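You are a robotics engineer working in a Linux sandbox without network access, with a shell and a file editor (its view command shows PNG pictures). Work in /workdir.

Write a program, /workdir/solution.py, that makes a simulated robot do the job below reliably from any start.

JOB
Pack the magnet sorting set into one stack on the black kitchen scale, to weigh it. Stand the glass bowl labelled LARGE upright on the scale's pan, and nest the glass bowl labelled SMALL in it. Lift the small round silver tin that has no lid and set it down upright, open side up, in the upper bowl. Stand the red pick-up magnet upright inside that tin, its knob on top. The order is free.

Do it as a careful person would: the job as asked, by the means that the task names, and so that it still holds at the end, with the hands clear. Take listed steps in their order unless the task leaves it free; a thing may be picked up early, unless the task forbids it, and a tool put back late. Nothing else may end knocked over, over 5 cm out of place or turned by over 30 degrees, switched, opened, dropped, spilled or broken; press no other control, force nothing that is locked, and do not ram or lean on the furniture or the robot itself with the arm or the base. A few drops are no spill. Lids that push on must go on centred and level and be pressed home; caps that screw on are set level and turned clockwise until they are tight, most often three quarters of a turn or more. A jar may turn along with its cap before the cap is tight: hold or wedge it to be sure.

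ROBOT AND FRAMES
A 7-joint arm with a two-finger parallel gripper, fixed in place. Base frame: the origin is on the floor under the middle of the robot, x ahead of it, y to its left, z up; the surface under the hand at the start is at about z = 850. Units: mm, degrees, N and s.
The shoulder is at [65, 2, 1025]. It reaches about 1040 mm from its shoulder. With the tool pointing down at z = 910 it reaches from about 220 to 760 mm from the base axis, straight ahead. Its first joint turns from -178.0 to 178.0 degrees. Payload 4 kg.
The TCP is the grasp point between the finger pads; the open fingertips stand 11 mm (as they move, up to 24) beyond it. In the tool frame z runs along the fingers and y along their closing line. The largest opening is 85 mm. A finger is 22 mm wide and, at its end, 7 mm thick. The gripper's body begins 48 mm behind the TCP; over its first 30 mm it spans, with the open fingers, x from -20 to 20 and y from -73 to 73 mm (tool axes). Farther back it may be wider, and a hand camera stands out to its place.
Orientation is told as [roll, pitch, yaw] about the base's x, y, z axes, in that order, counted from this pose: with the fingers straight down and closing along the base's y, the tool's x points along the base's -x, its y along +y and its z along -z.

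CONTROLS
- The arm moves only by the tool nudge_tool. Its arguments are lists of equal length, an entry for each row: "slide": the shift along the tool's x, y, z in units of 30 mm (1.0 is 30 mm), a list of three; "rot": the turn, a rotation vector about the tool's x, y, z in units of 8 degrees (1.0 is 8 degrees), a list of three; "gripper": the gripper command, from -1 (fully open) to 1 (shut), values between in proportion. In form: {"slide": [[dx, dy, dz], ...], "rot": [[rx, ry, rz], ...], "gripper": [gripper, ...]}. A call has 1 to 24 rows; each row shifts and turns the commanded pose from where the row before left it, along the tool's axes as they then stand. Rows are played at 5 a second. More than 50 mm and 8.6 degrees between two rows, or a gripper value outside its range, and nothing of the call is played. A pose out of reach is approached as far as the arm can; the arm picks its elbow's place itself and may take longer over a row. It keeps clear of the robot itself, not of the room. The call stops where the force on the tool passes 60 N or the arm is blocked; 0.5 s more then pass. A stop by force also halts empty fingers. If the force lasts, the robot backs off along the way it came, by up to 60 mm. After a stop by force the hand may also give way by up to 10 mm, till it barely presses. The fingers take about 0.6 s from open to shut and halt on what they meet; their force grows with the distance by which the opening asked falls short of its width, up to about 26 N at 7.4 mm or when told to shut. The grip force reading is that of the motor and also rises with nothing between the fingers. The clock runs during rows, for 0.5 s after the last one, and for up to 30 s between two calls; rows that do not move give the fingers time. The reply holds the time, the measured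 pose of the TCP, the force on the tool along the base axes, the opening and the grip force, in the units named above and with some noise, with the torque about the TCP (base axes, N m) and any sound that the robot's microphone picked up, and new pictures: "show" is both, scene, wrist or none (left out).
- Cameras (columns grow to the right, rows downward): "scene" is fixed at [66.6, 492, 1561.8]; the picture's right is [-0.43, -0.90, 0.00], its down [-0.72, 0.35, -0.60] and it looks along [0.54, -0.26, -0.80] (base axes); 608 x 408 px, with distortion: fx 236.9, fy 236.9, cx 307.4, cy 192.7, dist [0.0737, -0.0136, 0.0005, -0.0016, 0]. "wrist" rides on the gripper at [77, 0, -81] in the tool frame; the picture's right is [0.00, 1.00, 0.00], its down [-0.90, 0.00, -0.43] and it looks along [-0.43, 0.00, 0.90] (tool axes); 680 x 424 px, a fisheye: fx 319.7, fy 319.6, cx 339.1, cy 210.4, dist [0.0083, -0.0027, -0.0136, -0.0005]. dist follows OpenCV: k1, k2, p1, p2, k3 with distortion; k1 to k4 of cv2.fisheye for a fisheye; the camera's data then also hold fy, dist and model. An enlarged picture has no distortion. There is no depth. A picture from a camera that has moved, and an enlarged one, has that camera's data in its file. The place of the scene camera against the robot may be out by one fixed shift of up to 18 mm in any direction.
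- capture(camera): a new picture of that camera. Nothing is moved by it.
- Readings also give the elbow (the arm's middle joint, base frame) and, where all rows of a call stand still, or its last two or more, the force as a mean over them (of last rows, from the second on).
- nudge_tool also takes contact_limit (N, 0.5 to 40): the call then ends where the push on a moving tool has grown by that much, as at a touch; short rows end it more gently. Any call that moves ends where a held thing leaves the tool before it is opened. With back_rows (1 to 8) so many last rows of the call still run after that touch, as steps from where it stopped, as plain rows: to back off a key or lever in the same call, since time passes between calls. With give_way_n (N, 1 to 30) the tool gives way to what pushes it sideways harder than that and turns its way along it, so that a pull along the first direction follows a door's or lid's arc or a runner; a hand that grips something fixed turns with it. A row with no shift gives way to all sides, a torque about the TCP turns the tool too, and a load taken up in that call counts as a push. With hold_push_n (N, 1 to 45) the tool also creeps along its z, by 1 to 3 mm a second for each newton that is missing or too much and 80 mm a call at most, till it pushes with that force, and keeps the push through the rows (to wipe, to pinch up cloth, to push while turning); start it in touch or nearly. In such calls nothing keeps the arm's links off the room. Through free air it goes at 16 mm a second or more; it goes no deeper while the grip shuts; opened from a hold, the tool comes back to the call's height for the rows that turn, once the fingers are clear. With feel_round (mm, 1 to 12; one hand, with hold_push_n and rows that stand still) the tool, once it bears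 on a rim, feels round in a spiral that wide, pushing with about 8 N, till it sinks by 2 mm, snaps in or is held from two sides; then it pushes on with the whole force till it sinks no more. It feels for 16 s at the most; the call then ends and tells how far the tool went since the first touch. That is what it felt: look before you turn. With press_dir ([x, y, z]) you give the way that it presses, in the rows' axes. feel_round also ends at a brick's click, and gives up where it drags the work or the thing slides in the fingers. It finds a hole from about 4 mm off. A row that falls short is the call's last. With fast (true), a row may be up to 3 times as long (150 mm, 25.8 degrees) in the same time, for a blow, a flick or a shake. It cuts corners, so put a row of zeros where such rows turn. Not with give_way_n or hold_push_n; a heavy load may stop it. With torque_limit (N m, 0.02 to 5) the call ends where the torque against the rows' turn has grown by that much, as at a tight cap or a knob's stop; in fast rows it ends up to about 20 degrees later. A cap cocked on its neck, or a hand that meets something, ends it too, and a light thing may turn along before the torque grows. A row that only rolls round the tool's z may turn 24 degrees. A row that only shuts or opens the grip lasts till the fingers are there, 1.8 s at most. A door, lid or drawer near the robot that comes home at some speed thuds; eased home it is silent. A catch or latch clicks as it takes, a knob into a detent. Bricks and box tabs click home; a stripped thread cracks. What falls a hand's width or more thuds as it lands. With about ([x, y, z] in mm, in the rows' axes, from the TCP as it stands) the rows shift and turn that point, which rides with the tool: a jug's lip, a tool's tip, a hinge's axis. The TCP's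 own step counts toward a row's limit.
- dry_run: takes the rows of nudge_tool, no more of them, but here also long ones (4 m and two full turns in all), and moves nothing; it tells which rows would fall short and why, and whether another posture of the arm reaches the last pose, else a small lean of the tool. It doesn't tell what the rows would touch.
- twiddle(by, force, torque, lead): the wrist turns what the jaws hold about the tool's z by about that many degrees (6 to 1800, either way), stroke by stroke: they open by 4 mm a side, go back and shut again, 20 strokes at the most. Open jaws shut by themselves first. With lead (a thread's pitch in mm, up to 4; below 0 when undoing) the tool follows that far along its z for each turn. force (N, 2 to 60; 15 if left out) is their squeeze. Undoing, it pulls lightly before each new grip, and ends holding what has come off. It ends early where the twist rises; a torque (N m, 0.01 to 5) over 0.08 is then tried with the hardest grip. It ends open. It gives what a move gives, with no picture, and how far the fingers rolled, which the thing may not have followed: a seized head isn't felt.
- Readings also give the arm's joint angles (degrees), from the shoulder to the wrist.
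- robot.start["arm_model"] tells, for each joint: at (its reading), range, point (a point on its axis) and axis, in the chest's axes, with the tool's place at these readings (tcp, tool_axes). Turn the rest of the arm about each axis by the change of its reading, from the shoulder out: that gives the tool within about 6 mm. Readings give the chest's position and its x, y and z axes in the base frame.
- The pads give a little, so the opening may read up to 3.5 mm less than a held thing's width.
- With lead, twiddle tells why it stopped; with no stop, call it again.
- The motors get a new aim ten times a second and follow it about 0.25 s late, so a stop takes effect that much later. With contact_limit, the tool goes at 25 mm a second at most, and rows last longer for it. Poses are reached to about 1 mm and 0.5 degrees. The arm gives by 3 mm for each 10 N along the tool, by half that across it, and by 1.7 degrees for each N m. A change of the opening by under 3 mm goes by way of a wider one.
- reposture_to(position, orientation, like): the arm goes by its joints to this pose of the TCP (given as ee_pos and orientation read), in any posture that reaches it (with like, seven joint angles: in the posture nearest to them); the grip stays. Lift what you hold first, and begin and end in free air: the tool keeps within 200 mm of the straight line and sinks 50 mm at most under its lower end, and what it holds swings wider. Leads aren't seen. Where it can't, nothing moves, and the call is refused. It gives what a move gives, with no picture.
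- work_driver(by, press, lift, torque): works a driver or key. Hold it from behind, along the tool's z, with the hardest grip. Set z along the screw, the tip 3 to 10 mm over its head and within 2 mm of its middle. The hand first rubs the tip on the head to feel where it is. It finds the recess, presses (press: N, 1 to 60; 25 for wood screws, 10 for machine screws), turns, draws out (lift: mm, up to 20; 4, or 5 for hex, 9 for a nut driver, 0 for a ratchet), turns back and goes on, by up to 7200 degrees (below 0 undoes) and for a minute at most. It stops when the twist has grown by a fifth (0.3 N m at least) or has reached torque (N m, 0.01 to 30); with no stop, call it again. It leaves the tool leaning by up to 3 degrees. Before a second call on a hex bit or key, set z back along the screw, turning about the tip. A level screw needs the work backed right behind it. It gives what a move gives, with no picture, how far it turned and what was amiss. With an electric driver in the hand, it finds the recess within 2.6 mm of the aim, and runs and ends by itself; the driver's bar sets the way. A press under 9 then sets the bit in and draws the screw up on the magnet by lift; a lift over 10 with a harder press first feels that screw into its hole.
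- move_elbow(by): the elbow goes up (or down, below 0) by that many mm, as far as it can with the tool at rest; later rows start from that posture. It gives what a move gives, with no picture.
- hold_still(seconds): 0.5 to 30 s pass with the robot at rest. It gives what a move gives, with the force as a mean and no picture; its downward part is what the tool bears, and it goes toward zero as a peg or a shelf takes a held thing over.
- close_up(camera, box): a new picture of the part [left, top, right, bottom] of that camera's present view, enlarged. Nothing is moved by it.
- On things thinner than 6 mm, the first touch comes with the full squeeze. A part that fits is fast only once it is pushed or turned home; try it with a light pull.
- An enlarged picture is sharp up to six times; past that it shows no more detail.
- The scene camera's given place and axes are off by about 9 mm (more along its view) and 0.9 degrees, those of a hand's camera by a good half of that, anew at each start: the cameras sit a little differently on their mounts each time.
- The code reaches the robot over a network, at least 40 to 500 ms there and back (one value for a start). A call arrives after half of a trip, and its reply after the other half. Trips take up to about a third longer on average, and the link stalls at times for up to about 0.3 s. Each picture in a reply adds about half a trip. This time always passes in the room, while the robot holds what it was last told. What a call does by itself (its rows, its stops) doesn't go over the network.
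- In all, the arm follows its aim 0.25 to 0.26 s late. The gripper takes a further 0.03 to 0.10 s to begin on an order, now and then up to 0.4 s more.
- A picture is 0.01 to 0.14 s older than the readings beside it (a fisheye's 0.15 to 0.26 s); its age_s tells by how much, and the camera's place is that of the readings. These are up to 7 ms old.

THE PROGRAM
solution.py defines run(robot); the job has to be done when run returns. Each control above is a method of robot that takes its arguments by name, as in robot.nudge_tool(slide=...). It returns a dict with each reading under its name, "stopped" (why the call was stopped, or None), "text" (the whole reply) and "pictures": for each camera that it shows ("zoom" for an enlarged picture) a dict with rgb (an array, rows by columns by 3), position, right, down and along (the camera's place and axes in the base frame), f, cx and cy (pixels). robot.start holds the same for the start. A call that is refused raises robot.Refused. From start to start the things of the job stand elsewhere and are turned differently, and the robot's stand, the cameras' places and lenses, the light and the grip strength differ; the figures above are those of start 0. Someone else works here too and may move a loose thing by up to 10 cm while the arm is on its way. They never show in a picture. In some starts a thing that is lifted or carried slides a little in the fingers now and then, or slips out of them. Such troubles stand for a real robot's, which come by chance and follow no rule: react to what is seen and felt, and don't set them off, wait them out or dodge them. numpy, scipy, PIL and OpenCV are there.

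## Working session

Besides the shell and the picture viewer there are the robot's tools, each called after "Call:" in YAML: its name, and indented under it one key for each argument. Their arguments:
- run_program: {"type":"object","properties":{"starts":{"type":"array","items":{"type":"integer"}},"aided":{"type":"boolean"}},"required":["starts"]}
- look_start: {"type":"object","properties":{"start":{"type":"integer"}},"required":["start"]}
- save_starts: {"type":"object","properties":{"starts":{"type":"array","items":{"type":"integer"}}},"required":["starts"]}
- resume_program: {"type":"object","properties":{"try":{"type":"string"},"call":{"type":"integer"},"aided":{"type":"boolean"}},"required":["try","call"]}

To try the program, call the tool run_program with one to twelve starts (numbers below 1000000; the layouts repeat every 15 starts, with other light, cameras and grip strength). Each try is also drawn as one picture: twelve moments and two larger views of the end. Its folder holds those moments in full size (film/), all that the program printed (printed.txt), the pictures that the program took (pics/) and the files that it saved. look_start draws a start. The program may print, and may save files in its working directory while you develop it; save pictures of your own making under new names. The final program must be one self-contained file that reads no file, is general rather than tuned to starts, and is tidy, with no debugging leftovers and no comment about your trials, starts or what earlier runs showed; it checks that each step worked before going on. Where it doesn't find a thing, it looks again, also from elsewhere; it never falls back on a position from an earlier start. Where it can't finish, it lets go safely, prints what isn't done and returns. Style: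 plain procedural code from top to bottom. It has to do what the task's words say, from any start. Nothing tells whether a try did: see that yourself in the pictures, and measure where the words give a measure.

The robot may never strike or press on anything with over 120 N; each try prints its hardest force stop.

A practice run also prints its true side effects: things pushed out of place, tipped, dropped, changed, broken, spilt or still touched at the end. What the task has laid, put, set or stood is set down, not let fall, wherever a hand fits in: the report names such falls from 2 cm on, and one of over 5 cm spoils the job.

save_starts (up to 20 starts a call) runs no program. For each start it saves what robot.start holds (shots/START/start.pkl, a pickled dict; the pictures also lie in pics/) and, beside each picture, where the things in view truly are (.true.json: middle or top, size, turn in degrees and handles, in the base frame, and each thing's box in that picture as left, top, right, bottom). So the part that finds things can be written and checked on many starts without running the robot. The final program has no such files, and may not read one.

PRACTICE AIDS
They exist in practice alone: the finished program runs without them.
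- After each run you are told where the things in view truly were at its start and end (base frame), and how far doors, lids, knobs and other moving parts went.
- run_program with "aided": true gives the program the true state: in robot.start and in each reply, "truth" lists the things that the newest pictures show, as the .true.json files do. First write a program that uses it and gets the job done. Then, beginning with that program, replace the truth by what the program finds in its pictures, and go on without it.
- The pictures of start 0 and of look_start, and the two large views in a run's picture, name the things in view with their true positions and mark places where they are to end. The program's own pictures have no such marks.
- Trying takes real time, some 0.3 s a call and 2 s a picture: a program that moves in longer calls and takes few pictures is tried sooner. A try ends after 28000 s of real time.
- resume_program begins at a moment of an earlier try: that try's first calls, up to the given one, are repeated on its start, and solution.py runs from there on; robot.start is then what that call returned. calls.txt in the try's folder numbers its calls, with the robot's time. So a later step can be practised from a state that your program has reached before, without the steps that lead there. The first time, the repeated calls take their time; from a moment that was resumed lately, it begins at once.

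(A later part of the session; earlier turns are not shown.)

```bash
cd /workdir && cut -c1-230 runs/018_start35/out.txt | awk 'NR>=1' | tail -130
```

```text
 175.9  find magnet
 179.2   rough_fits -> #64 magnet ['[365.  168.2 869.8] tilt 1 q 0.94']
 179.2   refit -> #65 magnet [364.5 169.1 873. ] tilt 1 q 1.00 TRUE [363.0, 170.0, 872.0] tilt 0
 179.2  find -> (True, '[364.5 169.  873. ] tilt 0 q 0.00', 'TRUE [363.0, 170.0, 872.0] tilt 0')
 179.2  pick magnet
 179.2   choose_grasp -> (0.0, 0)
 183.7   refit -> #67 magnet [363.5 171.  875.5] tilt 4 q 0.94 TRUE [363.0, 170.0, 872.0] tilt 0
 187.8   refit -> #69 magnet [363.6 171.  873.8] tilt 5 q 0.85 TRUE [363.0, 170.0, 872.0] tilt 0
 189.2  pick -> (True, 20.8)
 189.2  put_on_stack magnet
 191.3   refit -> #71 magnet [364.  171.7 911.4] tilt 5 q 0.82 TRUE [364.0, 170.0, 910.0] tilt 1
 191.3   still_held -> (True, '#71', '[365.4 169.1 910.1] tilt 0 q 0.00', 'sag 0', 'TRUE [364.0, 170.0, 910.0] tilt 1')
 194.4   stopped: stopped in row 10: the held thing left the tool; the command [369.0, 362.8, 939.9] [0.2, 0.1, -0.1] w 0.0
 194.4   carry -> (False, array([369. , 362.8, 939.9]), 0.0)
 197.3  check_stack 
 200.3   refit -> #73 tin [371.1 464.1 901.2] tilt 1 q 1.00 TRUE [370.0, 465.0, 901.0] tilt 1
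 200.3   refit -> #73 magnet None TRUE [331.0, 270.0, 861.0] tilt 93
 200.3  check_stack -> ['LARGE', 'SMALL', 'tin']
 200.3  find magnet
 202.5   rough_fits -> #75 magnet ['[331.6 268.1 859.7] tilt 88 q 0.82']
 205.0   rough_fits -> #77 magnet ['[332.  269.5 862.7] tilt 95 q 0.98']
 205.0   refit -> #78 magnet [332.  270.  864.5] tilt 93 q 1.00 TRUE [331.0, 270.0, 861.0] tilt 93
 205.0  find -> (True, '[332.  270.  864.5] tilt 93 q 1.00', 'TRUE [331.0, 270.0, 861.0] tilt 93')
 205.0  pick magnet
 205.0   choose_grasp -> (0.0, 0)
 211.1   TEXT time: 211.1 | ee_pos: [310.5, 259.6, 947.9] | orientation: [41.6, -14.0, -51.9] | wrist_force: [-0.2, -0.9, 0.8] | torque: [0.04, -0.01, -0.03] | grip_width: 46.9 | grasp_force: 0.0 | joint angles: [18.5, 9.6, -59.3,
 211.9   TEXT time: 211.9 | ee_pos: [310.6, 259.7, 948.0] | orientation: [41.6, -14.0, -51.9] | wrist_force: [0.1, -0.6, -0.6] | torque: [0.02, 0.0, 0.03] | grip_width: 46.9 | grasp_force: 0.0 | joint angles: [18.5, 9.6, -59.3, 14
 212.7   TEXT time: 212.7 | ee_pos: [310.6, 259.7, 948.0] | orientation: [41.6, -14.0, -51.9] | wrist_force: [-0.2, 0.8, -0.1] | torque: [0.03, 0.01, -0.01] | grip_width: 46.9 | grasp_force: 0.0 | joint angles: [18.5, 9.6, -59.3, 
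 212.7  pick -> (False, 46.9)
 212.7  find magnet
 217.8   rough_fits -> #80 magnet ['[332.  269.5 862.9] tilt 91 q 0.98']
 217.8   refit -> #81 magnet [332.  270.  864.4] tilt 92 q 1.00 TRUE [331.0, 270.0, 861.0] tilt 93
 217.8  find -> (True, '[332.  270.  864.4] tilt 92 q 1.00', 'TRUE [331.0, 270.0, 861.0] tilt 93')
 217.8  pick magnet
 217.8   choose_grasp -> (0.0, 0)
 222.6   TEXT time: 222.6 | ee_pos: [310.1, 261.3, 946.5] | orientation: [41.5, -14.2, -52.0] | wrist_force: [1.8, 0.5, -0.5] | torque: [0.0, 0.02, 0.04] | grip_width: 46.9 | grasp_force: 0.1 | joint angles: [38.0, 6.7, -37.8, 145
 223.4   TEXT time: 223.4 | ee_pos: [310.2, 261.4, 946.6] | orientation: [41.5, -14.1, -52.0] | wrist_force: [-0.5, -0.7, -1.0] | torque: [-0.01, 0.0, -0.05] | grip_width: 46.9 | grasp_force: 0.1 | joint angles: [38.1, 6.7, -37.6,
 224.2   TEXT time: 224.2 | ee_pos: [310.2, 261.4, 946.7] | orientation: [41.5, -14.1, -52.0] | wrist_force: [1.6, -0.2, -0.3] | torque: [0.0, -0.02, -0.02] | grip_width: 46.9 | grasp_force: 0.0 | joint angles: [38.1, 6.7, -37.6, 
 224.2  pick -> (False, 46.9)
 224.2  find magnet
 229.3   rough_fits -> #83 magnet ['[331.9 269.2 862.2] tilt 93 q 1.00']
 229.3   refit -> #84 magnet [331.8 269.6 863.8] tilt 91 q 1.00 TRUE [331.0, 270.0, 861.0] tilt 93
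 229.3  find -> (True, '[331.8 269.6 863.8] tilt 91 q 1.00', 'TRUE [331.0, 270.0, 861.0] tilt 93')
 229.3  pick magnet
 229.3   choose_grasp -> (0.0, 0)
 233.9   TEXT time: 233.9 | ee_pos: [309.8, 260.5, 946.9] | orientation: [41.1, -14.4, -51.9] | wrist_force: [0.2, 0.3, 0.3] | torque: [0.01, -0.03, 0.02] | grip_width: 46.9 | grasp_force: 0.1 | joint angles: [50.2, 5.3, -24.3, 14
 235.0   TEXT time: 235.0 | ee_pos: [309.7, 260.7, 946.0] | orientation: [41.6, -14.2, -52.0] | wrist_force: [-0.2, 1.3, -0.1] | torque: [0.01, 0.03, 0.02] | grip_width: 46.9 | grasp_force: 0.0 | joint angles: [36.5, 7.0, -39.7, 1
 235.8   TEXT time: 235.8 | ee_pos: [309.7, 260.7, 946.1] | orientation: [41.6, -14.2, -52.0] | wrist_force: [-0.6, -0.1, 0.3] | torque: [0.04, 0.01, 0.02] | grip_width: 46.9 | grasp_force: 0.0 | joint angles: [36.5, 7.0, -39.7, 1
 235.8  pick -> (False, 46.9)
 235.8  find magnet
 240.8   rough_fits -> #86 magnet ['[331.7 269.7 862.8] tilt 93 q 0.98']
 240.8   refit -> #87 magnet [331.7 270.1 864.3] tilt 92 q 1.00 TRUE [331.0, 270.0, 861.0] tilt 93
 240.8  find -> (True, '[331.7 270.1 864.3] tilt 92 q 1.00', 'TRUE [331.0, 270.0, 861.0] tilt 93')
 240.8  pick magnet
 240.8   choose_grasp -> (0.0, 0)
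 245.8   TEXT time: 245.8 | ee_pos: [309.7, 260.8, 947.2] | orientation: [41.0, -14.2, -52.0] | wrist_force: [-0.3, -0.5, 0.0] | torque: [0.01, 0.0, 0.0] | grip_width: 46.9 | grasp_force: 0.1 | joint angles: [51.2, 5.1, -23.3, 144
 246.8   TEXT time: 246.8 | ee_pos: [309.5, 260.7, 946.2] | orientation: [41.6, -14.5, -52.2] | wrist_force: [-0.2, -1.1, 0.4] | torque: [-0.01, 0.03, 0.0] | grip_width: 46.9 | grasp_force: 0.0 | joint angles: [37.1, 7.2, -39.6, 1
 247.5   TEXT time: 247.5 | ee_pos: [309.4, 260.8, 946.3] | orientation: [41.6, -14.5, -52.2] | wrist_force: [-0.6, 0.6, 0.1] | torque: [0.01, 0.04, 0.01] | grip_width: 46.9 | grasp_force: 0.1 | joint angles: [37.2, 7.2, -39.5, 14
 247.5  pick -> (False, 46.9)
 247.5  find magnet
 252.6   rough_fits -> #89 magnet ['[332.1 269.2 862. ] tilt 93 q 0.98']
 252.6   refit -> #90 magnet [332.  269.8 863.6] tilt 92 q 1.00 TRUE [331.0, 270.0, 861.0] tilt 93
 252.6  find -> (True, '[332.  269.8 863.6] tilt 92 q 1.00', 'TRUE [331.0, 270.0, 861.0] tilt 93')
 252.6  pick magnet
 252.6   choose_grasp -> (0.0, 0)
 257.4   TEXT time: 257.4 | ee_pos: [309.8, 260.4, 946.2] | orientation: [41.2, -14.1, -51.8] | wrist_force: [0.0, -0.1, -0.4] | torque: [0.02, 0.01, -0.01] | grip_width: 46.9 | grasp_force: 0.1 | joint angles: [43.2, 5.8, -31.5, 
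 258.2   TEXT time: 258.2 | ee_pos: [309.9, 260.4, 946.3] | orientation: [41.2, -14.1, -51.8] | wrist_force: [-0.4, -0.1, -0.3] | torque: [0.01, -0.01, -0.03] | grip_width: 46.9 | grasp_force: 0.0 | joint angles: [43.3, 5.8, -31.3
 258.9   TEXT time: 258.9 | ee_pos: [309.9, 260.4, 946.3] | orientation: [41.2, -14.1, -51.8] | wrist_force: [-0.7, -0.4, 0.1] | torque: [-0.01, -0.02, -0.03] | grip_width: 46.9 | grasp_force: 0.1 | joint angles: [43.3, 5.8, -31.3
 258.9  pick -> (False, 46.9)
 258.9  find magnet
 264.0   rough_fits -> #92 magnet ['[331.9 269.4 862.8] tilt 94 q 0.98']
 264.0   refit -> #93 magnet [332.  269.8 864.1] tilt 92 q 1.00 TRUE [331.0, 270.0, 861.0] tilt 93
 264.0  find -> (True, '[332.  269.8 864.1] tilt 92 q 1.00', 'TRUE [331.0, 270.0, 861.0] tilt 93')
 264.0  pick magnet
 264.0   choose_grasp -> (0.0, 0)
 268.8   TEXT time: 268.8 | ee_pos: [309.9, 260.2, 947.1] | orientation: [41.4, -14.2, -51.9] | wrist_force: [0.0, 0.9, -0.2] | torque: [0.03, 0.04, 0.0] | grip_width: 46.9 | grasp_force: 0.0 | joint angles: [35.9, 6.6, -39.9, 144
 269.6   TEXT time: 269.6 | ee_pos: [309.7, 260.5, 946.9] | orientation: [41.3, -14.2, -51.8] | wrist_force: [0.7, -0.1, 0.4] | torque: [0.03, -0.02, -0.01] | grip_width: 46.9 | grasp_force: 0.0 | joint angles: [36.0, 6.6, -39.7, 
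 270.3   TEXT time: 270.3 | ee_pos: [309.9, 260.4, 947.1] | orientation: [41.3, -14.2, -51.8] | wrist_force: [-0.6, 0.3, 0.1] | torque: [0.05, 0.05, -0.01] | grip_width: 46.9 | grasp_force: 0.1 | joint angles: [35.9, 6.5, -39.6, 1
 270.3  pick -> (False, 46.9)
 270.3  find magnet
 275.4   rough_fits -> #95 magnet ['[331.7 269.7 863. ] tilt 91 q 1.00']
 275.4   refit -> #96 magnet [331.8 269.8 863.8] tilt 92 q 1.00 TRUE [331.0, 270.0, 861.0] tilt 93
 275.4  find -> (True, '[331.8 269.8 863.8] tilt 92 q 1.00', 'TRUE [331.0, 270.0, 861.0] tilt 93')
 275.4  pick magnet
 275.4   choose_grasp -> (0.0, 0)
 280.2   TEXT time: 280.2 | ee_pos: [310.2, 260.9, 946.4] | orientation: [41.3, -14.4, -52.0] | wrist_force: [0.2, 0.1, 0.5] | torque: [-0.01, 0.02, -0.03] | grip_width: 46.9 | grasp_force: 0.0 | joint angles: [43.1, 6.1, -32.2, 1
 281.0   TEXT time: 281.0 | ee_pos: [310.0, 260.7, 946.4] | orientation: [41.2, -14.4, -52.0] | wrist_force: [0.1, -0.4, -0.3] | torque: [0.02, 0.01, 0.0] | grip_width: 46.9 | grasp_force: 0.2 | joint angles: [43.2, 6.1, -32.1, 14
 281.8   TEXT time: 281.8 | ee_pos: [310.0, 260.7, 946.5] | orientation: [41.3, -14.4, -52.0] | wrist_force: [0.0, 0.0, 0.1] | torque: [0.03, 0.0, -0.02] | grip_width: 46.9 | grasp_force: 0.0 | joint angles: [43.2, 6.1, -32.1, 144
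 281.8  pick -> (False, 46.9)
 281.8  find magnet
 287.1   rough_fits -> #98 magnet ['[332.1 269.2 861.9] tilt 93 q 0.98']
 287.1   refit -> #99 magnet [332.  269.8 863.9] tilt 92 q 0.99 TRUE [331.0, 270.0, 861.0] tilt 93
 287.1  find -> (True, '[332.  269.8 863.9] tilt 92 q 0.99', 'TRUE [331.0, 270.0, 861.0] tilt 93')
 287.1  pick magnet
 287.1   choose_grasp -> (0.0, 0)
 292.2   TEXT time: 292.2 | ee_pos: [309.9, 260.5, 946.8] | orientation: [41.1, -14.3, -51.7] | wrist_force: [-0.1, -0.7, 1.1] | torque: [0.0, -0.03, 0.0] | grip_width: 46.9 | grasp_force: 0.0 | joint angles: [49.2, 5.1, -25.0, 14
 293.2   TEXT time: 293.2 | ee_pos: [309.9, 260.5, 946.7] | orientation: [41.6, -14.2, -51.8] | wrist_force: [0.1, 0.2, 0.2] | torque: [0.01, -0.01, -0.01] | grip_width: 46.9 | grasp_force: 0.1 | joint angles: [34.9, 6.8, -40.9, 1
 294.0   TEXT time: 294.0 | ee_pos: [309.9, 260.5, 946.8] | orientation: [41.6, -14.2, -51.8] | wrist_force: [-0.9, -0.6, 0.0] | torque: [0.0, 0.01, 0.01] | grip_width: 46.9 | grasp_force: 0.2 | joint angles: [34.9, 6.8, -40.8, 14
 294.0  pick -> (False, 46.9)
 294.0  find magnet
 299.1   rough_fits -> #101 magnet ['[331.9 269.5 863.1] tilt 92 q 0.98']
 299.1   refit -> #102 magnet [331.9 269.9 863.8] tilt 92 q 0.99 TRUE [331.0, 270.0, 861.0] tilt 93
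 299.1  find -> (True, '[331.9 269.9 863.8] tilt 92 q 0.99', 'TRUE [331.0, 270.0, 861.0] tilt 93')
 299.1  pick magnet
 299.1   choose_grasp -> (0.0, 0)
 303.8   TEXT time: 303.8 | ee_pos: [310.0, 260.4, 946.8] | orientation: [41.2, -14.4, -51.6] | wrist_force: [-0.6, 0.7, 0.3] | torque: [0.01, -0.02, 0.0] | grip_width: 46.9 | grasp_force: 0.1 | joint angles: [47.5, 5.4, -26.9, 14
 304.5   TEXT time: 304.5 | ee_pos: [310.1, 260.3, 946.8] | orientation: [41.2, -14.4, -51.6] | wrist_force: [0.6, -0.3, 0.5] | torque: [-0.02, 0.01, -0.01] | grip_width: 46.9 | grasp_force: 0.1 | joint angles: [47.5, 5.3, -26.8, 
 305.3   TEXT time: 305.3 | ee_pos: [310.1, 260.3, 946.9] | orientation: [41.2, -14.4, -51.6] | wrist_force: [-0.3, -0.5, 0.0] | torque: [0.01, 0.01, -0.01] | grip_width: 46.9 | grasp_force: 0.0 | joint angles: [47.5, 5.3, -26.8, 
 305.3  pick -> (False, 46.9)
 305.3  find magnet
 310.6   rough_fits -> #104 magnet ['[332.1 269.7 863.4] tilt 93 q 0.97']
 310.6   refit -> #105 magnet [332.  269.8 863.7] tilt 92 q 1.00 TRUE [331.0, 270.0, 861.0] tilt 93
 310.6  find -> (True, '[332.  269.8 863.7] tilt 92 q 1.00', 'TRUE [331.0, 270.0, 861.0] tilt 93')
 310.6  pick magnet
 310.6   choose_grasp -> (0.0, 0)
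 315.3   TEXT time: 315.3 | ee_pos: [310.1, 260.9, 947.5] | orientation: [41.4, -13.9, -51.9] | wrist_force: [-0.3, -0.3, -1.0] | torque: [0.0, 0.01, 0.02] | grip_width: 46.9 | grasp_force: 0.1 | joint angles: [42.0, 5.7, -32.8, 1
 316.1   TEXT time: 316.1 | ee_pos: [310.2, 260.9, 947.4] | orientation: [41.4, -13.9, -51.9] | wrist_force: [0.1, -0.3, 0.3] | torque: [0.01, 0.0, 0.0] | grip_width: 46.9 | grasp_force: 0.2 | joint angles: [42.0, 5.6, -32.6, 145.
 316.9   TEXT time: 316.9 | ee_pos: [310.2, 261.0, 947.5] | orientation: [41.4, -13.9, -51.9] | wrist_force: [0.6, 0.0, 0.1] | torque: [0.01, -0.02, 0.04] | grip_width: 46.9 | grasp_force: 0.1 | joint angles: [42.1, 5.6, -32.6, 14
 316.9  pick -> (False, 46.9)
 316.9  find magnet
 322.0   rough_fits -> #107 magnet ['[332.1 269.8 863.1] tilt 94 q 0.98']
 322.0   refit -> #108 magnet [332.  270.1 864.3] tilt 92 q 0.99 TRUE [331.0, 270.0, 861.0] tilt 93
 322.0  find -> (True, '[332.  270.1 864.3] tilt 92 q 0.99', 'TRUE [331.0, 270.0, 861.0] tilt 93')
 322.0  pick magnet
 322.0   choose_grasp -> (0.0, 0)
 326.6   TEXT time: 326.6 | ee_pos: [309.5, 261.2, 947.3] | orientation: [41.5, -14.5, -52.0] | wrist_force: [0.2, 0.0, 1.3] | torque: [0.01, -0.03, 0.02] | grip_width: 46.9 | grasp_force: 0.0 | joint angles: [46.4, 5.8, -29.0, 14
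 327.4   TEXT time: 327.4 | ee_pos: [309.4, 261.4, 947.4] | orientation: [41.4, -14.5, -52.0] | wrist_force: [-0.4, -0.8, -0.1] | torque: [-0.01, 0.01, -0.02] | grip_width: 46.9 | grasp_force: 0.1 | joint angles: [46.5, 5.8, -28.9
 328.1   TEXT time: 328.1 | ee_pos: [309.5, 261.3, 947.5] | orientation: [41.5, -14.5, -52.0] | wrist_force: [1.3, -0.2, 0.3] | torque: [0.03, 0.0, 0.01] | grip_width: 46.9 | grasp_force: 0.1 | joint angles: [46.5, 5.7, -28.9, 144
 328.1  pick -> (False, 46.9)
 333.6  END LARGE TRUE [368.0, 462.0, 896.0] tilt 0 SMALL TRUE [368.0, 461.0, 914.0] tilt 1 tin TRUE [370.0, 465.0, 901.0] tilt 1 magnet TRUE [331.0, 270.0, 861.0] tilt 93
```

View /workdir/runs/018_start35/film.png

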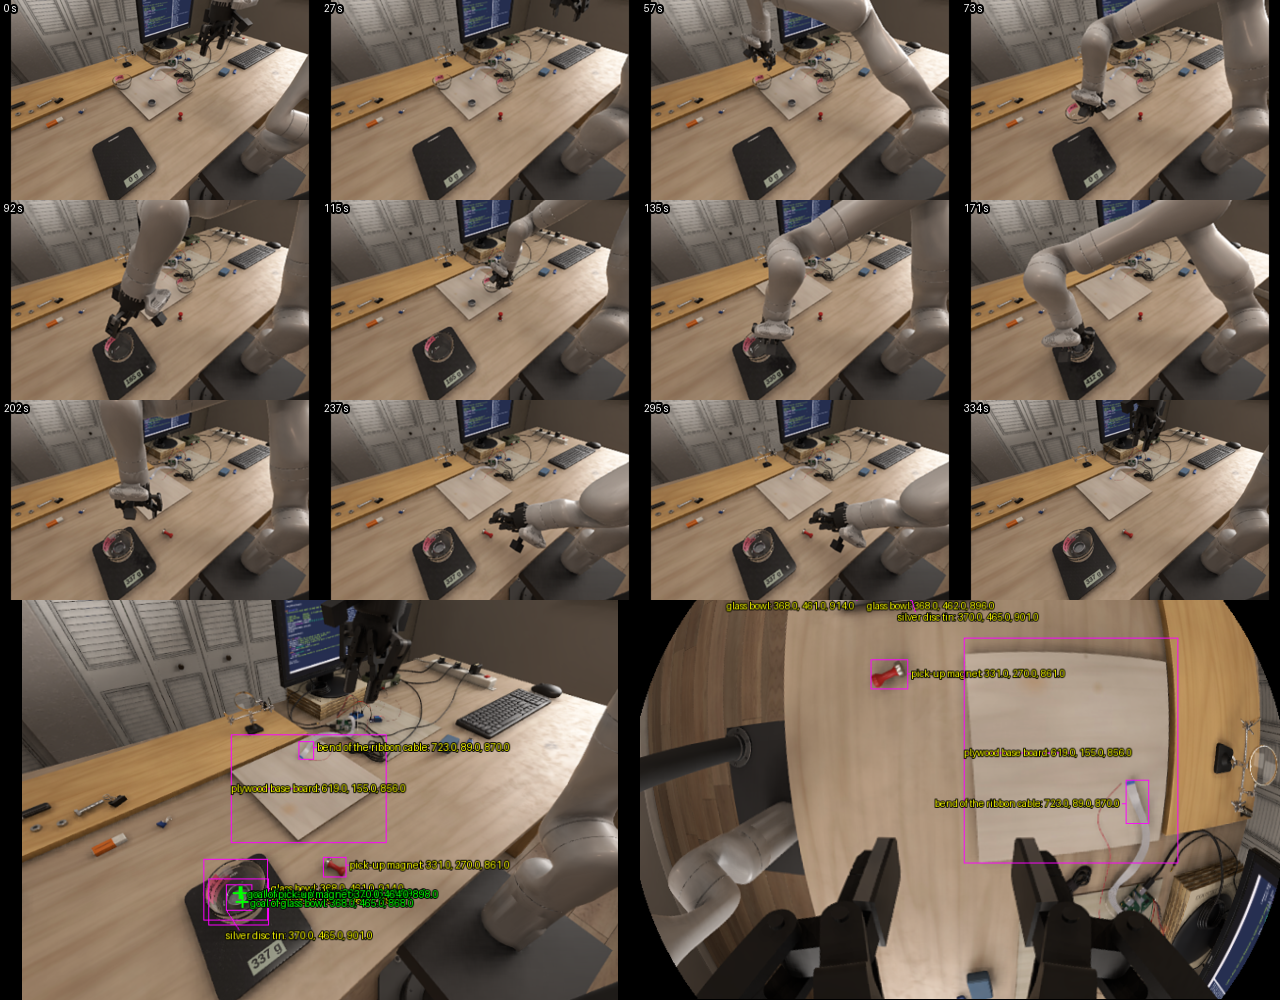

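```bash
cd /workdir && grep -v TEXT runs/018_start35/out.txt | cut -c1-200 | sed -n '22,75p'; grep -n "magnet\|tool\|carry" runs/018_start35/calls.txt | head -0; sed -n '160,175p' runs/018_start35/calls.txt | cut -c1-200
```

```text
  48.0  find SMALL
  48.0   sightings -> ('SMALL', [array([499.3,  15. , 917. ]), array([732.3, 289.9, 917. ]), array([ 659. , -223.8,  917. ]), array([ 731. , -199.4,  905. ])])
  51.4   rough_fits -> #13 SMALL ['[500.2  14.8 889.9] tilt 1 q 1.00']
  51.4   refit -> #14 SMALL [500.6  14.4 890.1] tilt 2 q 0.98 TRUE [499.0, 16.0, 890.0] tilt 0
  51.4   read_label -> {'LARGE': 0.48, 'SMALL': 0.85}
  51.4  find -> (True, '[500.3  15.1 890.1] tilt 0 q 0.00', 'TRUE [499.0, 16.0, 890.0] tilt 0')
  51.4  find LARGE
  51.4   sightings -> ('LARGE', [array([499.3,  15. , 917. ]), array([732.3, 289.9, 917. ]), array([ 659. , -223.8,  917. ]), array([ 731. , -199.4,  905. ])])
  53.6   rough_fits -> #15 LARGE ['[502.9   3.2 876.8] tilt 14 q 0.53']
  53.6   refit -> #16 LARGE None TRUE [731.0, 290.0, 890.0] tilt 0
  57.4   rough_fits -> #17 LARGE ['[732.5 289.1 890.4] tilt 1 q 1.00']
  57.4   refit -> #18 LARGE [732.9 288.8 890.6] tilt 2 q 0.98 TRUE [731.0, 290.0, 890.0] tilt 0
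  57.4   read_label -> {'LARGE': 0.91, 'SMALL': 0.59}
  57.4  find -> (True, '[732.5 289.5 890.6] tilt 0 q 0.00', 'TRUE [731.0, 290.0, 890.0] tilt 0')
  57.4  find LARGE
  59.3   rough_fits -> #19 LARGE ['[732.4 289.2 890.1] tilt 1 q 1.00']
  59.3   refit -> #20 LARGE [733.  288.9 890.2] tilt 2 q 0.98 TRUE [731.0, 290.0, 890.0] tilt 0
  59.3   read_label -> {'LARGE': 0.91, 'SMALL': 0.59}
  59.3  find -> (True, '[732.6 289.6 890.2] tilt 0 q 0.00', 'TRUE [731.0, 290.0, 890.0] tilt 0')
  59.3  pick LARGE
  59.3   choose_grasp -> (0.0, 13)
  62.9   refit -> #22 LARGE [733.2 288.7 890.6] tilt 2 q 0.99 TRUE [731.0, 290.0, 890.0] tilt 0
  66.5   refit -> #24 LARGE [733.6 288.6 890.6] tilt 2 q 0.98 TRUE [731.0, 290.0, 890.0] tilt 0
  68.0  pick -> (True, 5.2)
  68.0  put_on_stack LARGE
  70.1   still_held -> (True, '#25', '[732.7 290.4 923.6] tilt 0 q 0.00', 'sag 0', 'TRUE [732.0, 291.0, 923.0] tilt 1')
  74.1   still_held -> (True, '#26', '[498.7 402.7 923.1] tilt 0 q 0.00', 'sag 0', 'TRUE [498.0, 403.0, 923.0] tilt 1')
  77.0   still_held -> (True, '#27', '[369.6 466.6 924.6] tilt 0 q 0.00', 'sag 0', 'TRUE [369.0, 467.0, 924.0] tilt 1')
  77.0   carry -> (True, array([341.2, 425.2, 953.1]), 5.2)
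  77.8   scale_score -> #28 0.53 [351. 462. 868.]
  77.8   base_unmoved -> True
  80.7   still_held -> (True, '#29', '[368.6 461.6 921.3] tilt 0 q 0.00', 'sag 0', 'TRUE [368.0, 462.0, 921.0] tilt 1')
  85.2   stopped: stopped in row 15: the force on the tool changed by as much  [340.3, 419.7, 924.8] [0.2, 0.4, -1.5] w 5.2
  85.2   lower -> 0.6 seat [369. 462. 868.]
  88.3  check_stack 
  92.8   refit -> #31 SMALL None TRUE [499.0, 16.0, 890.0] tilt 0
  92.8   refit -> #31 LARGE [370.  462.8 896.3] tilt 1 q 0.97 TRUE [368.0, 461.0, 896.0] tilt 0
  92.8   read_label -> {'LARGE': 0.91, 'SMALL': 0.59}
  92.8  check_stack -> ['LARGE']
  92.8  find SMALL
  98.1   rough_fits -> #32 SMALL ['[500.1  14.7 890.2] tilt 1 q 1.00']
  98.1   refit -> #33 SMALL [500.5  14.4 890.4] tilt 1 q 0.98 TRUE [499.0, 16.0, 890.0] tilt 0
  98.1   read_label -> {'LARGE': 0.48, 'SMALL': 0.85}
  98.1  find -> (True, '[500.2  15.1 890.4] tilt 0 q 0.00', 'TRUE [499.0, 16.0, 890.0] tilt 0')
  98.1  pick SMALL
  98.1   choose_grasp -> (0.0, 13)
 101.7   refit -> #35 SMALL None TRUE [546.0, 76.0, 890.0] tilt 0
 101.7  pick -> (False, 30.1)
 101.7  find SMALL
 104.6   rough_fits -> #36 SMALL ['[547.9  74.9 889.8] tilt 1 q 1.00']
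 106.5   rough_fits -> #37 SMALL ['[547.4  74.5 890.2] tilt 1 q 1.00']
 106.5   refit -> #38 SMALL [547.9  74.1 890.3] tilt 2 q 0.99 TRUE [546.0, 76.0, 890.0] tilt 0
 106.5   read_label -> {'LARGE': 0.48, 'SMALL': 0.85}
 106.5  find -> (True, '[547.6  74.8 890.3] tilt 0 q 0.00', 'TRUE [546.0, 76.0, 890.0] tilt 0')
160 200.3 s nudge_tool
161 200.4 s close_up
162 201.7 s nudge_tool
163 202.5 s nudge_tool
164 202.6 s close_up
165 204.2 s nudge_tool
166 205.0 s nudge_tool
167 205.1 s close_up
168 205.6 s close_up
169 206.9 s nudge_tool
170 211.1 s nudge_tool
171 211.9 s nudge_tool
172 212.7 s nudge_tool
173 213.8 s nudge_tool
174 215.0 s nudge_tool
175 217.1 s nudge_tool
```

Call:
run_program:
  starts: [38,39,40,41,42,43,44]
  aided: true

```text
start 38: the program ran to its end; ended at 300 s after 210 calls; force stops 0; side effects: none; picture: runs/019_start38/film.png
truly, at the start (base frame, mm): glass bowl middle [731.0, -360.0, 890.0], turned -90.0 degrees; kitchen scale pan top [368.0, -185.0, 868.0], turned -90.0 degrees; glass bowl middle [499.0, -634.0, 890.0], turned -90.0 degrees; silver disc tin middle [541.0, -435.0, 871.0], turned 120.0 degrees; pick-up magnet middle [253.0, -404.0, 872.0], turned -137.0 degrees; kitchen scale middle [350.0, -185.0, 859.0], turned -90.0 degrees; kitchen scale tare button middle [264.0, -240.0, 869.0], slid to -0.0 (shut 0.0, open 2.0)
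truly, at the end (base frame, mm): glass bowl middle [363.0, -184.0, 896.0], turned -88.0 degrees; kitchen scale pan top [368.0, -185.0, 868.0], turned -90.0 degrees; glass bowl middle [364.0, -184.0, 910.0], turned -65.0 degrees; silver disc tin middle [364.0, -185.0, 897.0], turned 131.0 degrees; pick-up magnet middle [364.0, -186.0, 914.0], turned -104.0 degrees; cell tester test button middle [490.0, 194.0, 876.0], slid to -0.0 (shut 0.0, open 5.0); cell tester middle [469.0, 225.0, 862.0], turned -90.0 degrees; small binder clip jaw middle [626.0, 240.0, 870.0], turned to -0.0 degrees (shut 0.0, open 38.0); aa battery middle [437.0, 350.0, 857.0], turned -82.0 degrees; small binder clip middle [626.0, 240.0, 868.0], turned -90.0 degrees; steel parts dish middle [625.0, 235.0, 871.0], turned -90.0 degrees; aa battery middle [472.0, 355.0, 857.0], turned -95.0 degrees; aa battery middle [507.0, 345.0, 857.0], turned -78.0 degrees; small binder clip jaw middle [660.0, 231.0, 870.0], turned to -0.0 degrees (shut 0.0, open 38.0); small binder clip middle [659.0, 231.0, 868.0], turned -90.0 degrees; screw tin lid middle [580.0, 375.0, 867.0], turned -90.0 degrees
truly, parts that move: kitchen scale tare button slides from 0 (shut) to 2 (open) mm: -0 at the start, -0 to -0 on the way, -0 at the end; cell tester test button slides from 0 (shut) to 5 (open) mm: -0 at the start, -0 to -0 on the way, -0 at the end; cell tester spring contact slides from 0 (shut) to 1 (open) mm: -0 at the start, -0 to -0 on the way, -0 at the end; small binder clip jaw turns from 0 (shut) to 38 (open) degrees: -0 at the start, -0 to -0 on the way, -0 at the end; small binder clip jaw turns from 0 (shut) to 38 (open) degrees: -0 at the start, -0 to -0 on the way, -0 at the end; small binder clip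 jaw turns from 0 (shut) to 38 (open) degrees: -0 at the start, -0 to -0 on the way, -0 at the end; blue binder clip jaw turns from 0 (shut) to 38 (open) degrees: -0 at the start, -0 to -0 on the way, -0 at the end; blue binder clip lever turns from 0 (shut) to 160 (open) degrees: -0 at the start, -0 to -0 on the way, -0 at the end
The set stands in one stack on the scale.

start 39: the program ran to its end; ended at 242 s after 170 calls; force stops 0; side effects: none; picture: runs/019_start39/film.png
truly, at the start (base frame, mm): glass bowl middle [731.0, 240.0, 890.0], turned -90.0 degrees; kitchen scale pan top [368.0, 415.0, 868.0], turned -90.0 degrees; glass bowl middle [499.0, -34.0, 890.0], turned -90.0 degrees; silver disc tin middle [552.0, 140.0, 871.0], turned 37.0 degrees; pick-up magnet middle [252.0, 142.0, 872.0], turned 121.0 degrees; foam screen wiper middle [480.0, -370.0, 865.0]; tied cable bundle middle [607.0, -132.0, 861.0], turned -90.0 degrees; usb stick middle [450.0, -450.0, 854.0], turned -65.0 degrees; video cable middle [663.0, -218.0, 862.0]; bend of the ribbon cable middle [728.0, -162.0, 889.0], turned to -0.0 degrees (shut -80.0, open 80.0); red magnet lead middle [714.0, -155.0, 859.0]; plywood sheet middle [706.0, -292.0, 852.0], turned -85.0 degrees; bend of the ribbon cable middle [721.0, -123.0, 869.0], turned to 0.1 degrees (shut -80.0, open 80.0); white jumper wire middle [757.0, -207.0, 886.0]; green jumper wire middle [776.0, -218.0, 910.0]
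truly, at the end (base frame, mm): glass bowl middle [370.0, 414.0, 896.0], turned -59.0 degrees; kitchen scale pan top [368.0, 415.0, 868.0], turned -90.0 degrees; glass bowl middle [370.0, 414.0, 910.0], turned -36.0 degrees; silver disc tin middle [369.0, 416.0, 896.0], turned 75.0 degrees; pick-up magnet middle [368.0, 416.0, 914.0], turned 138.0 degrees; plywood base board middle [619.0, 105.0, 856.0], turned -85.0 degrees; kitchen scale tare button middle [264.0, 360.0, 869.0], slid to -0.0 (shut 0.0, open 2.0); kitchen scale middle [350.0, 415.0, 859.0], turned -90.0 degrees
truly, parts that move: bend of the ribbon cable turns from -80 (shut) to 80 (open) degrees: -0 at the start, -0 to -0 on the way, -0 at the end; bend of the ribbon cable turns from -80 (shut) to 80 (open) degrees: 0.1 at the start, 0.1 to 0.1 on the way, 0.1 at the end; kitchen scale tare button slides from 0 (shut) to 2 (open) mm: -0 at the start, -0 to -0 on the way, -0 at the end; bend of the ribbon cable turns from -80 (shut) to 80 (open) degrees: 0 at the start, 0 to 0 on the way, 0 at the end; bend of the ribbon cable turns from -80 (shut) to 80 (open) degrees: 0 at the start, 0 to 0 on the way, 0 at the end; bend of the ribbon cable turns from -80 (shut) to 80 (open) degrees: 0 at the start, 0 to 0 on the way, 0 at the end; bend of the ribbon cable turns from -80 (shut) to 80 (open) degrees: 0.1 at the start, 0.1 to 0.1 on the way, 0.1 at the end; blue binder clip jaw turns from 0 (shut) to 38 (open) degrees: -0 at the start, -0 to -0 on the way, -0 at the end
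The set stands in one stack on the scale.

start 40: the program ran to its end; ended at 281 s after 179 calls; force stops 0; side effects: none; picture: runs/019_start40/film.png
truly, at the start (base frame, mm): glass bowl middle [781.0, 240.0, 890.0], turned -90.0 degrees; kitchen scale pan top [418.0, 415.0, 868.0], turned -90.0 degrees; glass bowl middle [549.0, -34.0, 890.0], turned -90.0 degrees; silver disc tin middle [619.0, 190.0, 871.0], turned -89.0 degrees; pick-up magnet middle [427.0, 300.0, 872.0], turned -113.0 degrees; plywood base board middle [669.0, 105.0, 856.0], turned -85.0 degrees; tied cable bundle middle [657.0, -132.0, 861.0], turned -90.0 degrees
truly, at the end (base frame, mm): glass bowl middle [419.0, 412.0, 896.0], turned -53.0 degrees; kitchen scale pan top [418.0, 415.0, 868.0], turned -90.0 degrees; glass bowl middle [419.0, 411.0, 915.0], turned -39.0 degrees; silver disc tin middle [420.0, 412.0, 901.0], turned -58.0 degrees; pick-up magnet middle [418.0, 412.0, 919.0], turned -104.0 degrees; kitchen scale tare button middle [314.0, 360.0, 869.0], slid to -0.0 (shut 0.0, open 2.0); plywood base board middle [669.0, 105.0, 856.0], turned -85.0 degrees; kitchen scale middle [400.0, 415.0, 859.0], turned -90.0 degrees
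truly, parts that move: kitchen scale tare button slides from 0 (shut) to 2 (open) mm: -0 at the start, -0 to -0 on the way, -0 at the end; blue binder clip jaw turns from 0 (shut) to 38 (open) degrees: -0 at the start, -0 to -0 on the way, -0 at the end; blue binder clip lever turns from 0 (shut) to 160 (open) degrees: -0 at the start, -0 to -0 on the way, -0 at the end; blue binder clip lever turns from 0 (shut) to 160 (open) degrees: -0 at the start, -0 to -0 on the way, -0 at the end; cell tester test button slides from 0 (shut) to 5 (open) mm: -0 at the start, -0 to -0 on the way, -0 at the end; blue binder clip lever turns from 0 (shut) to 160 (open) degrees: -0 at the start, -0 to -0 on the way, -0 at the end; bend of the ribbon cable turns from -80 (shut) to 80 (open) degrees: 0 at the start, 0 to 0 on the way, 0 at the end; bend of the ribbon cable turns from -80 (shut) to 80 (open) degrees: 0 at the start, 0 to 0 on the way, 0 at the end
The set stands in one stack on the scale.

start 41: the program ran to its end; ended at 281 s after 172 calls; force stops 0; side effects: none; picture: runs/019_start41/film.png
truly, at the start (base frame, mm): glass bowl middle [731.0, 190.0, 890.0], turned -90.0 degrees; kitchen scale pan top [368.0, 365.0, 868.0], turned -90.0 degrees; glass bowl middle [499.0, -84.0, 890.0], turned -90.0 degrees; silver disc tin middle [569.0, 152.0, 871.0], turned 133.0 degrees; pick-up magnet middle [229.0, 158.0, 872.0], turned -166.0 degrees; plywood base board middle [619.0, 55.0, 856.0], turned -85.0 degrees; kitchen scale tare button middle [264.0, 310.0, 869.0], slid to -0.0 (shut 0.0, open 2.0)
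truly, at the end (base frame, mm): glass bowl middle [370.0, 365.0, 896.0], turned -56.0 degrees; kitchen scale pan top [368.0, 365.0, 868.0], turned -90.0 degrees; glass bowl middle [369.0, 365.0, 912.0], turned -29.0 degrees; silver disc tin middle [372.0, 368.0, 899.0], turned 167.0 degrees; pick-up magnet middle [372.0, 368.0, 916.0], turned -158.0 degrees; kitchen scale tare button middle [264.0, 310.0, 869.0], slid to -0.0 (shut 0.0, open 2.0); plywood base board middle [619.0, 55.0, 856.0], turned -85.0 degrees; kitchen scale middle [350.0, 365.0, 859.0], turned -90.0 degrees
truly, parts that move: kitchen scale tare button slides from 0 (shut) to 2 (open) mm: -0 at the start, -0 to -0 on the way, -0 at the end; bend of the ribbon cable turns from -80 (shut) to 80 (open) degrees: 0 at the start, 0 to 0 on the way, 0 at the end; bend of the ribbon cable turns from -80 (shut) to 80 (open) degrees: 0 at the start, 0 to 0 on the way, 0 at the end; bend of the ribbon cable turns from -80 (shut) to 80 (open) degrees: 0.1 at the start, 0.1 to 0.1 on the way, 0.1 at the end; bend of the ribbon cable turns from -80 (shut) to 80 (open) degrees: -0 at the start, -0 to -0 on the way, 0 at the end; blue binder clip jaw turns from 0 (shut) to 38 (open) degrees: -0 at the start, -0 to -0 on the way, -0 at the end; cell tester test button slides from 0 (shut) to 5 (open) mm: -0 at the start, -0 to -0 on the way, -0 at the end; blue binder clip lever turns from 0 (shut) to 160 (open) degrees: -0 at the start, -0 to -0 on the way, -0 at the end
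The set stands in one stack on the scale.

start 42: the program ran to its end; ended at 222 s after 179 calls; force stops 0; side effects: none; picture: runs/019_start42/film.png
truly, at the start (base frame, mm): glass bowl middle [781.0, 240.0, 890.0], turned -90.0 degrees; kitchen scale pan top [418.0, 415.0, 868.0], turned -90.0 degrees; glass bowl middle [549.0, -34.0, 890.0], turned -90.0 degrees; silver disc tin middle [595.0, 194.0, 871.0], turned 126.0 degrees; pick-up magnet middle [456.0, -6.0, 872.0], turned -54.0 degrees; kitchen scale tare button middle [314.0, 360.0, 869.0], slid to -0.0 (shut 0.0, open 2.0); kitchen scale middle [400.0, 415.0, 859.0], turned -90.0 degrees
truly, at the end (base frame, mm): glass bowl middle [417.0, 414.0, 896.0], turned -54.0 degrees; kitchen scale pan top [418.0, 415.0, 868.0], turned -90.0 degrees; glass bowl middle [417.0, 414.0, 910.0], turned -31.0 degrees; silver disc tin middle [414.0, 412.0, 896.0], turned 155.0 degrees; pick-up magnet middle [415.0, 415.0, 914.0], turned 5.0 degrees; kitchen scale tare button middle [314.0, 360.0, 869.0], slid to -0.0 (shut 0.0, open 2.0); plywood base board middle [669.0, 105.0, 856.0], turned -85.0 degrees; kitchen scale middle [400.0, 415.0, 859.0], turned -90.0 degrees
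truly, parts that move: kitchen scale tare button slides from 0 (shut) to 2 (open) mm: -0 at the start, -0 to -0 on the way, -0 at the end; blue binder clip jaw turns from 0 (shut) to 38 (open) degrees: -0 at the start, -0 to -0 on the way, -0 at the end; blue binder clip lever turns from 0 (shut) to 160 (open) degrees: -0 at the start, -0 to -0 on the way, -0 at the end; blue binder clip lever turns from 0 (shut) to 160 (open) degrees: -0 at the start, -0 to -0 on the way, -0 at the end; cell tester test button slides from 0 (shut) to 5 (open) mm: -0 at the start, -0 to -0 on the way, -0 at the end; magnifier turns from -60 (shut) to 35 (open) degrees: 0 at the start, 0 to 0 on the way, 0 at the end; helping hands cross bar turns from -20 (shut) to 20 (open) degrees: 0 at the start, 0 to 0 on the way, 0 at the end; bend of the ribbon cable turns from -80 (shut) to 80 (open) degrees: 0 at the start, 0 to 0 on the way, 0 at the end
The set stands in one stack on the scale.

start 43: the program ran to its end; ended at 229 s after 191 calls; force stops 0; side effects: none; picture: runs/019_start43/film.png
truly, at the start (base frame, mm): glass bowl middle [731.0, 290.0, 890.0], turned -90.0 degrees; kitchen scale pan top [368.0, 465.0, 868.0], turned -90.0 degrees; glass bowl middle [499.0, 16.0, 890.0], turned -90.0 degrees; silver disc tin middle [541.0, 249.0, 871.0], turned 101.0 degrees; pick-up magnet middle [285.0, 264.0, 872.0], turned -139.0 degrees; kitchen scale tare button middle [264.0, 410.0, 869.0], slid to -0.0 (shut 0.0, open 2.0); kitchen scale middle [350.0, 465.0, 859.0], turned -90.0 degrees
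truly, at the end (base frame, mm): glass bowl middle [369.0, 461.0, 896.0], turned -52.0 degrees; kitchen scale pan top [368.0, 465.0, 868.0], turned -90.0 degrees; glass bowl middle [369.0, 461.0, 914.0], turned -41.0 degrees; silver disc tin middle [370.0, 463.0, 900.0], turned 131.0 degrees; pick-up magnet middle [370.0, 463.0, 918.0], turned -132.0 degrees; plywood base board middle [619.0, 155.0, 856.0], turned -85.0 degrees; bend of the ribbon cable middle [723.0, 89.0, 870.0], turned to 0.0 degrees (shut -80.0, open 80.0); tied cable bundle middle [607.0, -82.0, 861.0], turned -90.0 degrees
truly, parts that move: kitchen scale tare button slides from 0 (shut) to 2 (open) mm: -0 at the start, -0 to -0 on the way, -0 at the end; bend of the ribbon cable turns from -80 (shut) to 80 (open) degrees: 0 at the start, 0 to 0 on the way, 0 at the end; bend of the ribbon cable turns from -80 (shut) to 80 (open) degrees: -0 at the start, -0 to -0 on the way, -0 at the end; bend of the ribbon cable turns from -80 (shut) to 80 (open) degrees: 0 at the start, 0 to 0 on the way, 0 at the end; bend of the ribbon cable turns from -80 (shut) to 80 (open) degrees: 0.1 at the start, 0.1 to 0.1 on the way, 0.1 at the end; bend of the ribbon cable turns from -80 (shut) to 80 (open) degrees: 0.1 at the start, 0.1 to 0.1 on the way, 0.1 at the end; bend of the ribbon cable turns from -80 (shut) to 80 (open) degrees: 0 at the start, 0 to 0 on the way, 0 at the end; bend of the ribbon cable turns from -80 (shut) to 80 (open) degrees: 0 at the start, 0 to 0 on the way, 0 at the end
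The set stands in one stack on the scale.

start 44: the program ran to its end; ended at 231 s after 182 calls; force stops 0; side effects: none; picture: runs/019_start44/film.png
truly, at the start (base frame, mm): glass bowl middle [731.0, 190.0, 890.0], turned -90.0 degrees; kitchen scale pan top [368.0, 365.0, 868.0], turned -90.0 degrees; glass bowl middle [499.0, -84.0, 890.0], turned -90.0 degrees; silver disc tin middle [561.0, 121.0, 871.0], turned -80.0 degrees; pick-up magnet middle [181.0, 206.0, 872.0], turned 32.0 degrees; plywood base board middle [619.0, 55.0, 856.0], turned -85.0 degrees; kitchen scale tare button middle [264.0, 310.0, 869.0], slid to -0.0 (shut 0.0, open 2.0); kitchen scale middle [350.0, 365.0, 859.0], turned -90.0 degrees; bend of the ribbon cable middle [723.0, -11.0, 870.0], turned to 0.0 degrees (shut -80.0, open 80.0); bend of the ribbon cable middle [746.0, -70.0, 884.0], turned to 0.0 degrees (shut -80.0, open 80.0); tied cable bundle middle [607.0, -182.0, 861.0], turned -90.0 degrees; bend of the ribbon cable middle [741.0, -125.0, 879.0], turned to 0.1 degrees (shut -80.0, open 80.0)
truly, at the end (base frame, mm): glass bowl middle [370.0, 368.0, 896.0], turned -51.0 degrees; kitchen scale pan top [368.0, 365.0, 868.0], turned -90.0 degrees; glass bowl middle [370.0, 368.0, 910.0], turned -29.0 degrees; silver disc tin middle [372.0, 370.0, 896.0], turned -43.0 degrees; pick-up magnet middle [373.0, 370.0, 914.0], turned 22.0 degrees; plywood base board middle [619.0, 55.0, 856.0], turned -85.0 degrees; kitchen scale tare button middle [264.0, 310.0, 869.0], slid to -0.0 (shut 0.0, open 2.0); kitchen scale middle [350.0, 365.0, 859.0], turned -90.0 degrees
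truly, parts that move: kitchen scale tare button slides from 0 (shut) to 2 (open) mm: -0 at the start, -0 to -0 on the way, -0 at the end; bend of the ribbon cable turns from -80 (shut) to 80 (open) degrees: 0 at the start, 0 to 0 on the way, 0 at the end; bend of the ribbon cable turns from -80 (shut) to 80 (open) degrees: 0 at the start, 0 to 0 on the way, 0 at the end; bend of the ribbon cable turns from -80 (shut) to 80 (open) degrees: 0.1 at the start, 0.1 to 0.1 on the way, 0.1 at the end; bend of the ribbon cable turns from -80 (shut) to 80 (open) degrees: -0 at the start, -0 to -0 on the way, 0 at the end; blue binder clip jaw turns from 0 (shut) to 38 (open) degrees: -0 at the start, -0 to -0 on the way, -0 at the end; cell tester test button slides from 0 (shut) to 5 (open) mm: -0 at the start, -0 to -0 on the way, -0 at the end; bend of the ribbon cable turns from -80 (shut) to 80 (open) degrees: 0.1 at the start, 0.1 to 0.1 on the way, 0.1 at the end
The set stands in one stack on the scale.
```

```bash
cd /workdir && for r in runs/018_* runs/019_*; do echo "== $r"; grep -E "left the tool|carry -> \(False|pick -> \(False|still_held -> \(False|base_unmoved -> False|set_down|press_home|lower ->|find -> \(False" $r/out.txt | cut -c1-150 | awk '/lower/{printf "%s ", $4; next}{print ""; printf "%s", $0}END{print ""}' | head -9; done
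```

```text
== runs/018_start30
0.3 8.5 0.4 0.3 
== runs/018_start31
2.0 9.4 2.3 -0.9 
== runs/018_start32
0.9 3.2 -2.5 -0.8 
== runs/018_start33
1.3 9.4 0.5 -5.0 
== runs/018_start34
1.5 9.9 1.5 0.1 
== runs/018_start35
0.6 
 101.7  pick -> (False, 30.1)9.7 -2.4 
 194.4   stopped: stopped in row 10: the held thing left the tool; the command [369.0, 362.8, 939.9] [0.2, 0.1, -0.1] w 0.0
 194.4   carry -> (False, array([369. , 362.8, 939.9]), 0.0)
 212.7  pick -> (False, 46.9)
 224.2  pick -> (False, 46.9)
 235.8  pick -> (False, 46.9)
 247.5  pick -> (False, 46.9)
 258.9  pick -> (False, 46.9)
== runs/018_start36
0.8 9.2 0.7 0.2 
== runs/018_start37
1.6 9.7 0.9 0.8 
== runs/019_start38

 107.8  pick -> (False, 30.3)0.4 7.7 1.3 0.2 
== runs/019_start39
0.9 10.1 0.5 0.6 
== runs/019_start40
2.6 8.6 0.1 4.0 
== runs/019_start41
-0.0 4.8 0.3 0.8 
== runs/019_start42
-0.4 8.6 -0.6 0.0 
== runs/019_start43

  65.8  pick -> (False, 29.6)0.5 9.8 -0.0 0.9 
== runs/019_start44
3.1 5.8 1.3 0.3 
```

```bash
cd /workdir && grep -h "left the tool" runs/*/out.txt | wc -l; for f in $(grep -l "left the tool" runs/*/out.txt); do echo "== $f"; grep -B3 -A0 "left the tool" $f | cut -c1-170; done | tail -70
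```

```text
5
== runs/009_start13/out.txt
after small t 95.6 at [368. 468. 914.] in hand [  0.2  33.1 126.5] tilt 1 w 20.3
grip tin t 107.6 at [541. 249. 871.] in hand [-0.4  0.1 21.5] tilt 0 w 40.2
lifted tin t 109.5 at [540. 249. 960.] in hand [-0.7 -0.2 21. ] tilt 1 w 40.2
STOP stopped in row 7: the held thing left the tool; the commanded pose is now the measured one
--
joints allow a turn about the tool's z of: [300.0, -120.0]
chest position: [-0.5, 0.4, 1024.8]
chest axes: [[1.0, 0.0004, 0.0003], [-0.0004, 1.0, -0.0003], [-0.0003, 0.0003, 1.0]]
stopped in row 7: the held thing left the tool; the commanded pose is now the measured one
== runs/009_start6/out.txt
grip large t 38.6 at [781. 290. 890.] in hand [ 0.4 42.3 41.3] tilt 0 w 5.1
lifted large t 39.5 at [780. 289. 922.] in hand [ 0.5 42.  40.8] tilt 1 w 5.1
STOP stopped in row 8: the held thing left the tool; the commanded pose is now the measured one
--
joints allow a turn about the tool's z of: [310.0, -120.0]
chest position: [-0.4, 0.2, 1024.7]
chest axes: [[1.0, 0.0001, 0.0002], [-0.0001, 1.0, -0.0002], [-0.0002, 0.0002, 1.0]]
stopped in row 8: the held thing left the tool; the commanded pose is now the measured one
== runs/018_start35/out.txt
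 189.2  put_on_stack magnet
 191.3   refit -> #71 magnet [364.  171.7 911.4] tilt 5 q 0.82 TRUE [364.0, 170.0, 910.0] tilt 1
 191.3   still_held -> (True, '#71', '[365.4 169.1 910.1] tilt 0 q 0.00', 'sag 0', 'TRUE [364.0, 170.0, 910.0] tilt 1')
 194.4   stopped: stopped in row 10: the held thing left the tool; the command [369.0, 362.8, 939.9] [0.2, 0.1, -0.1] w 0.0
```

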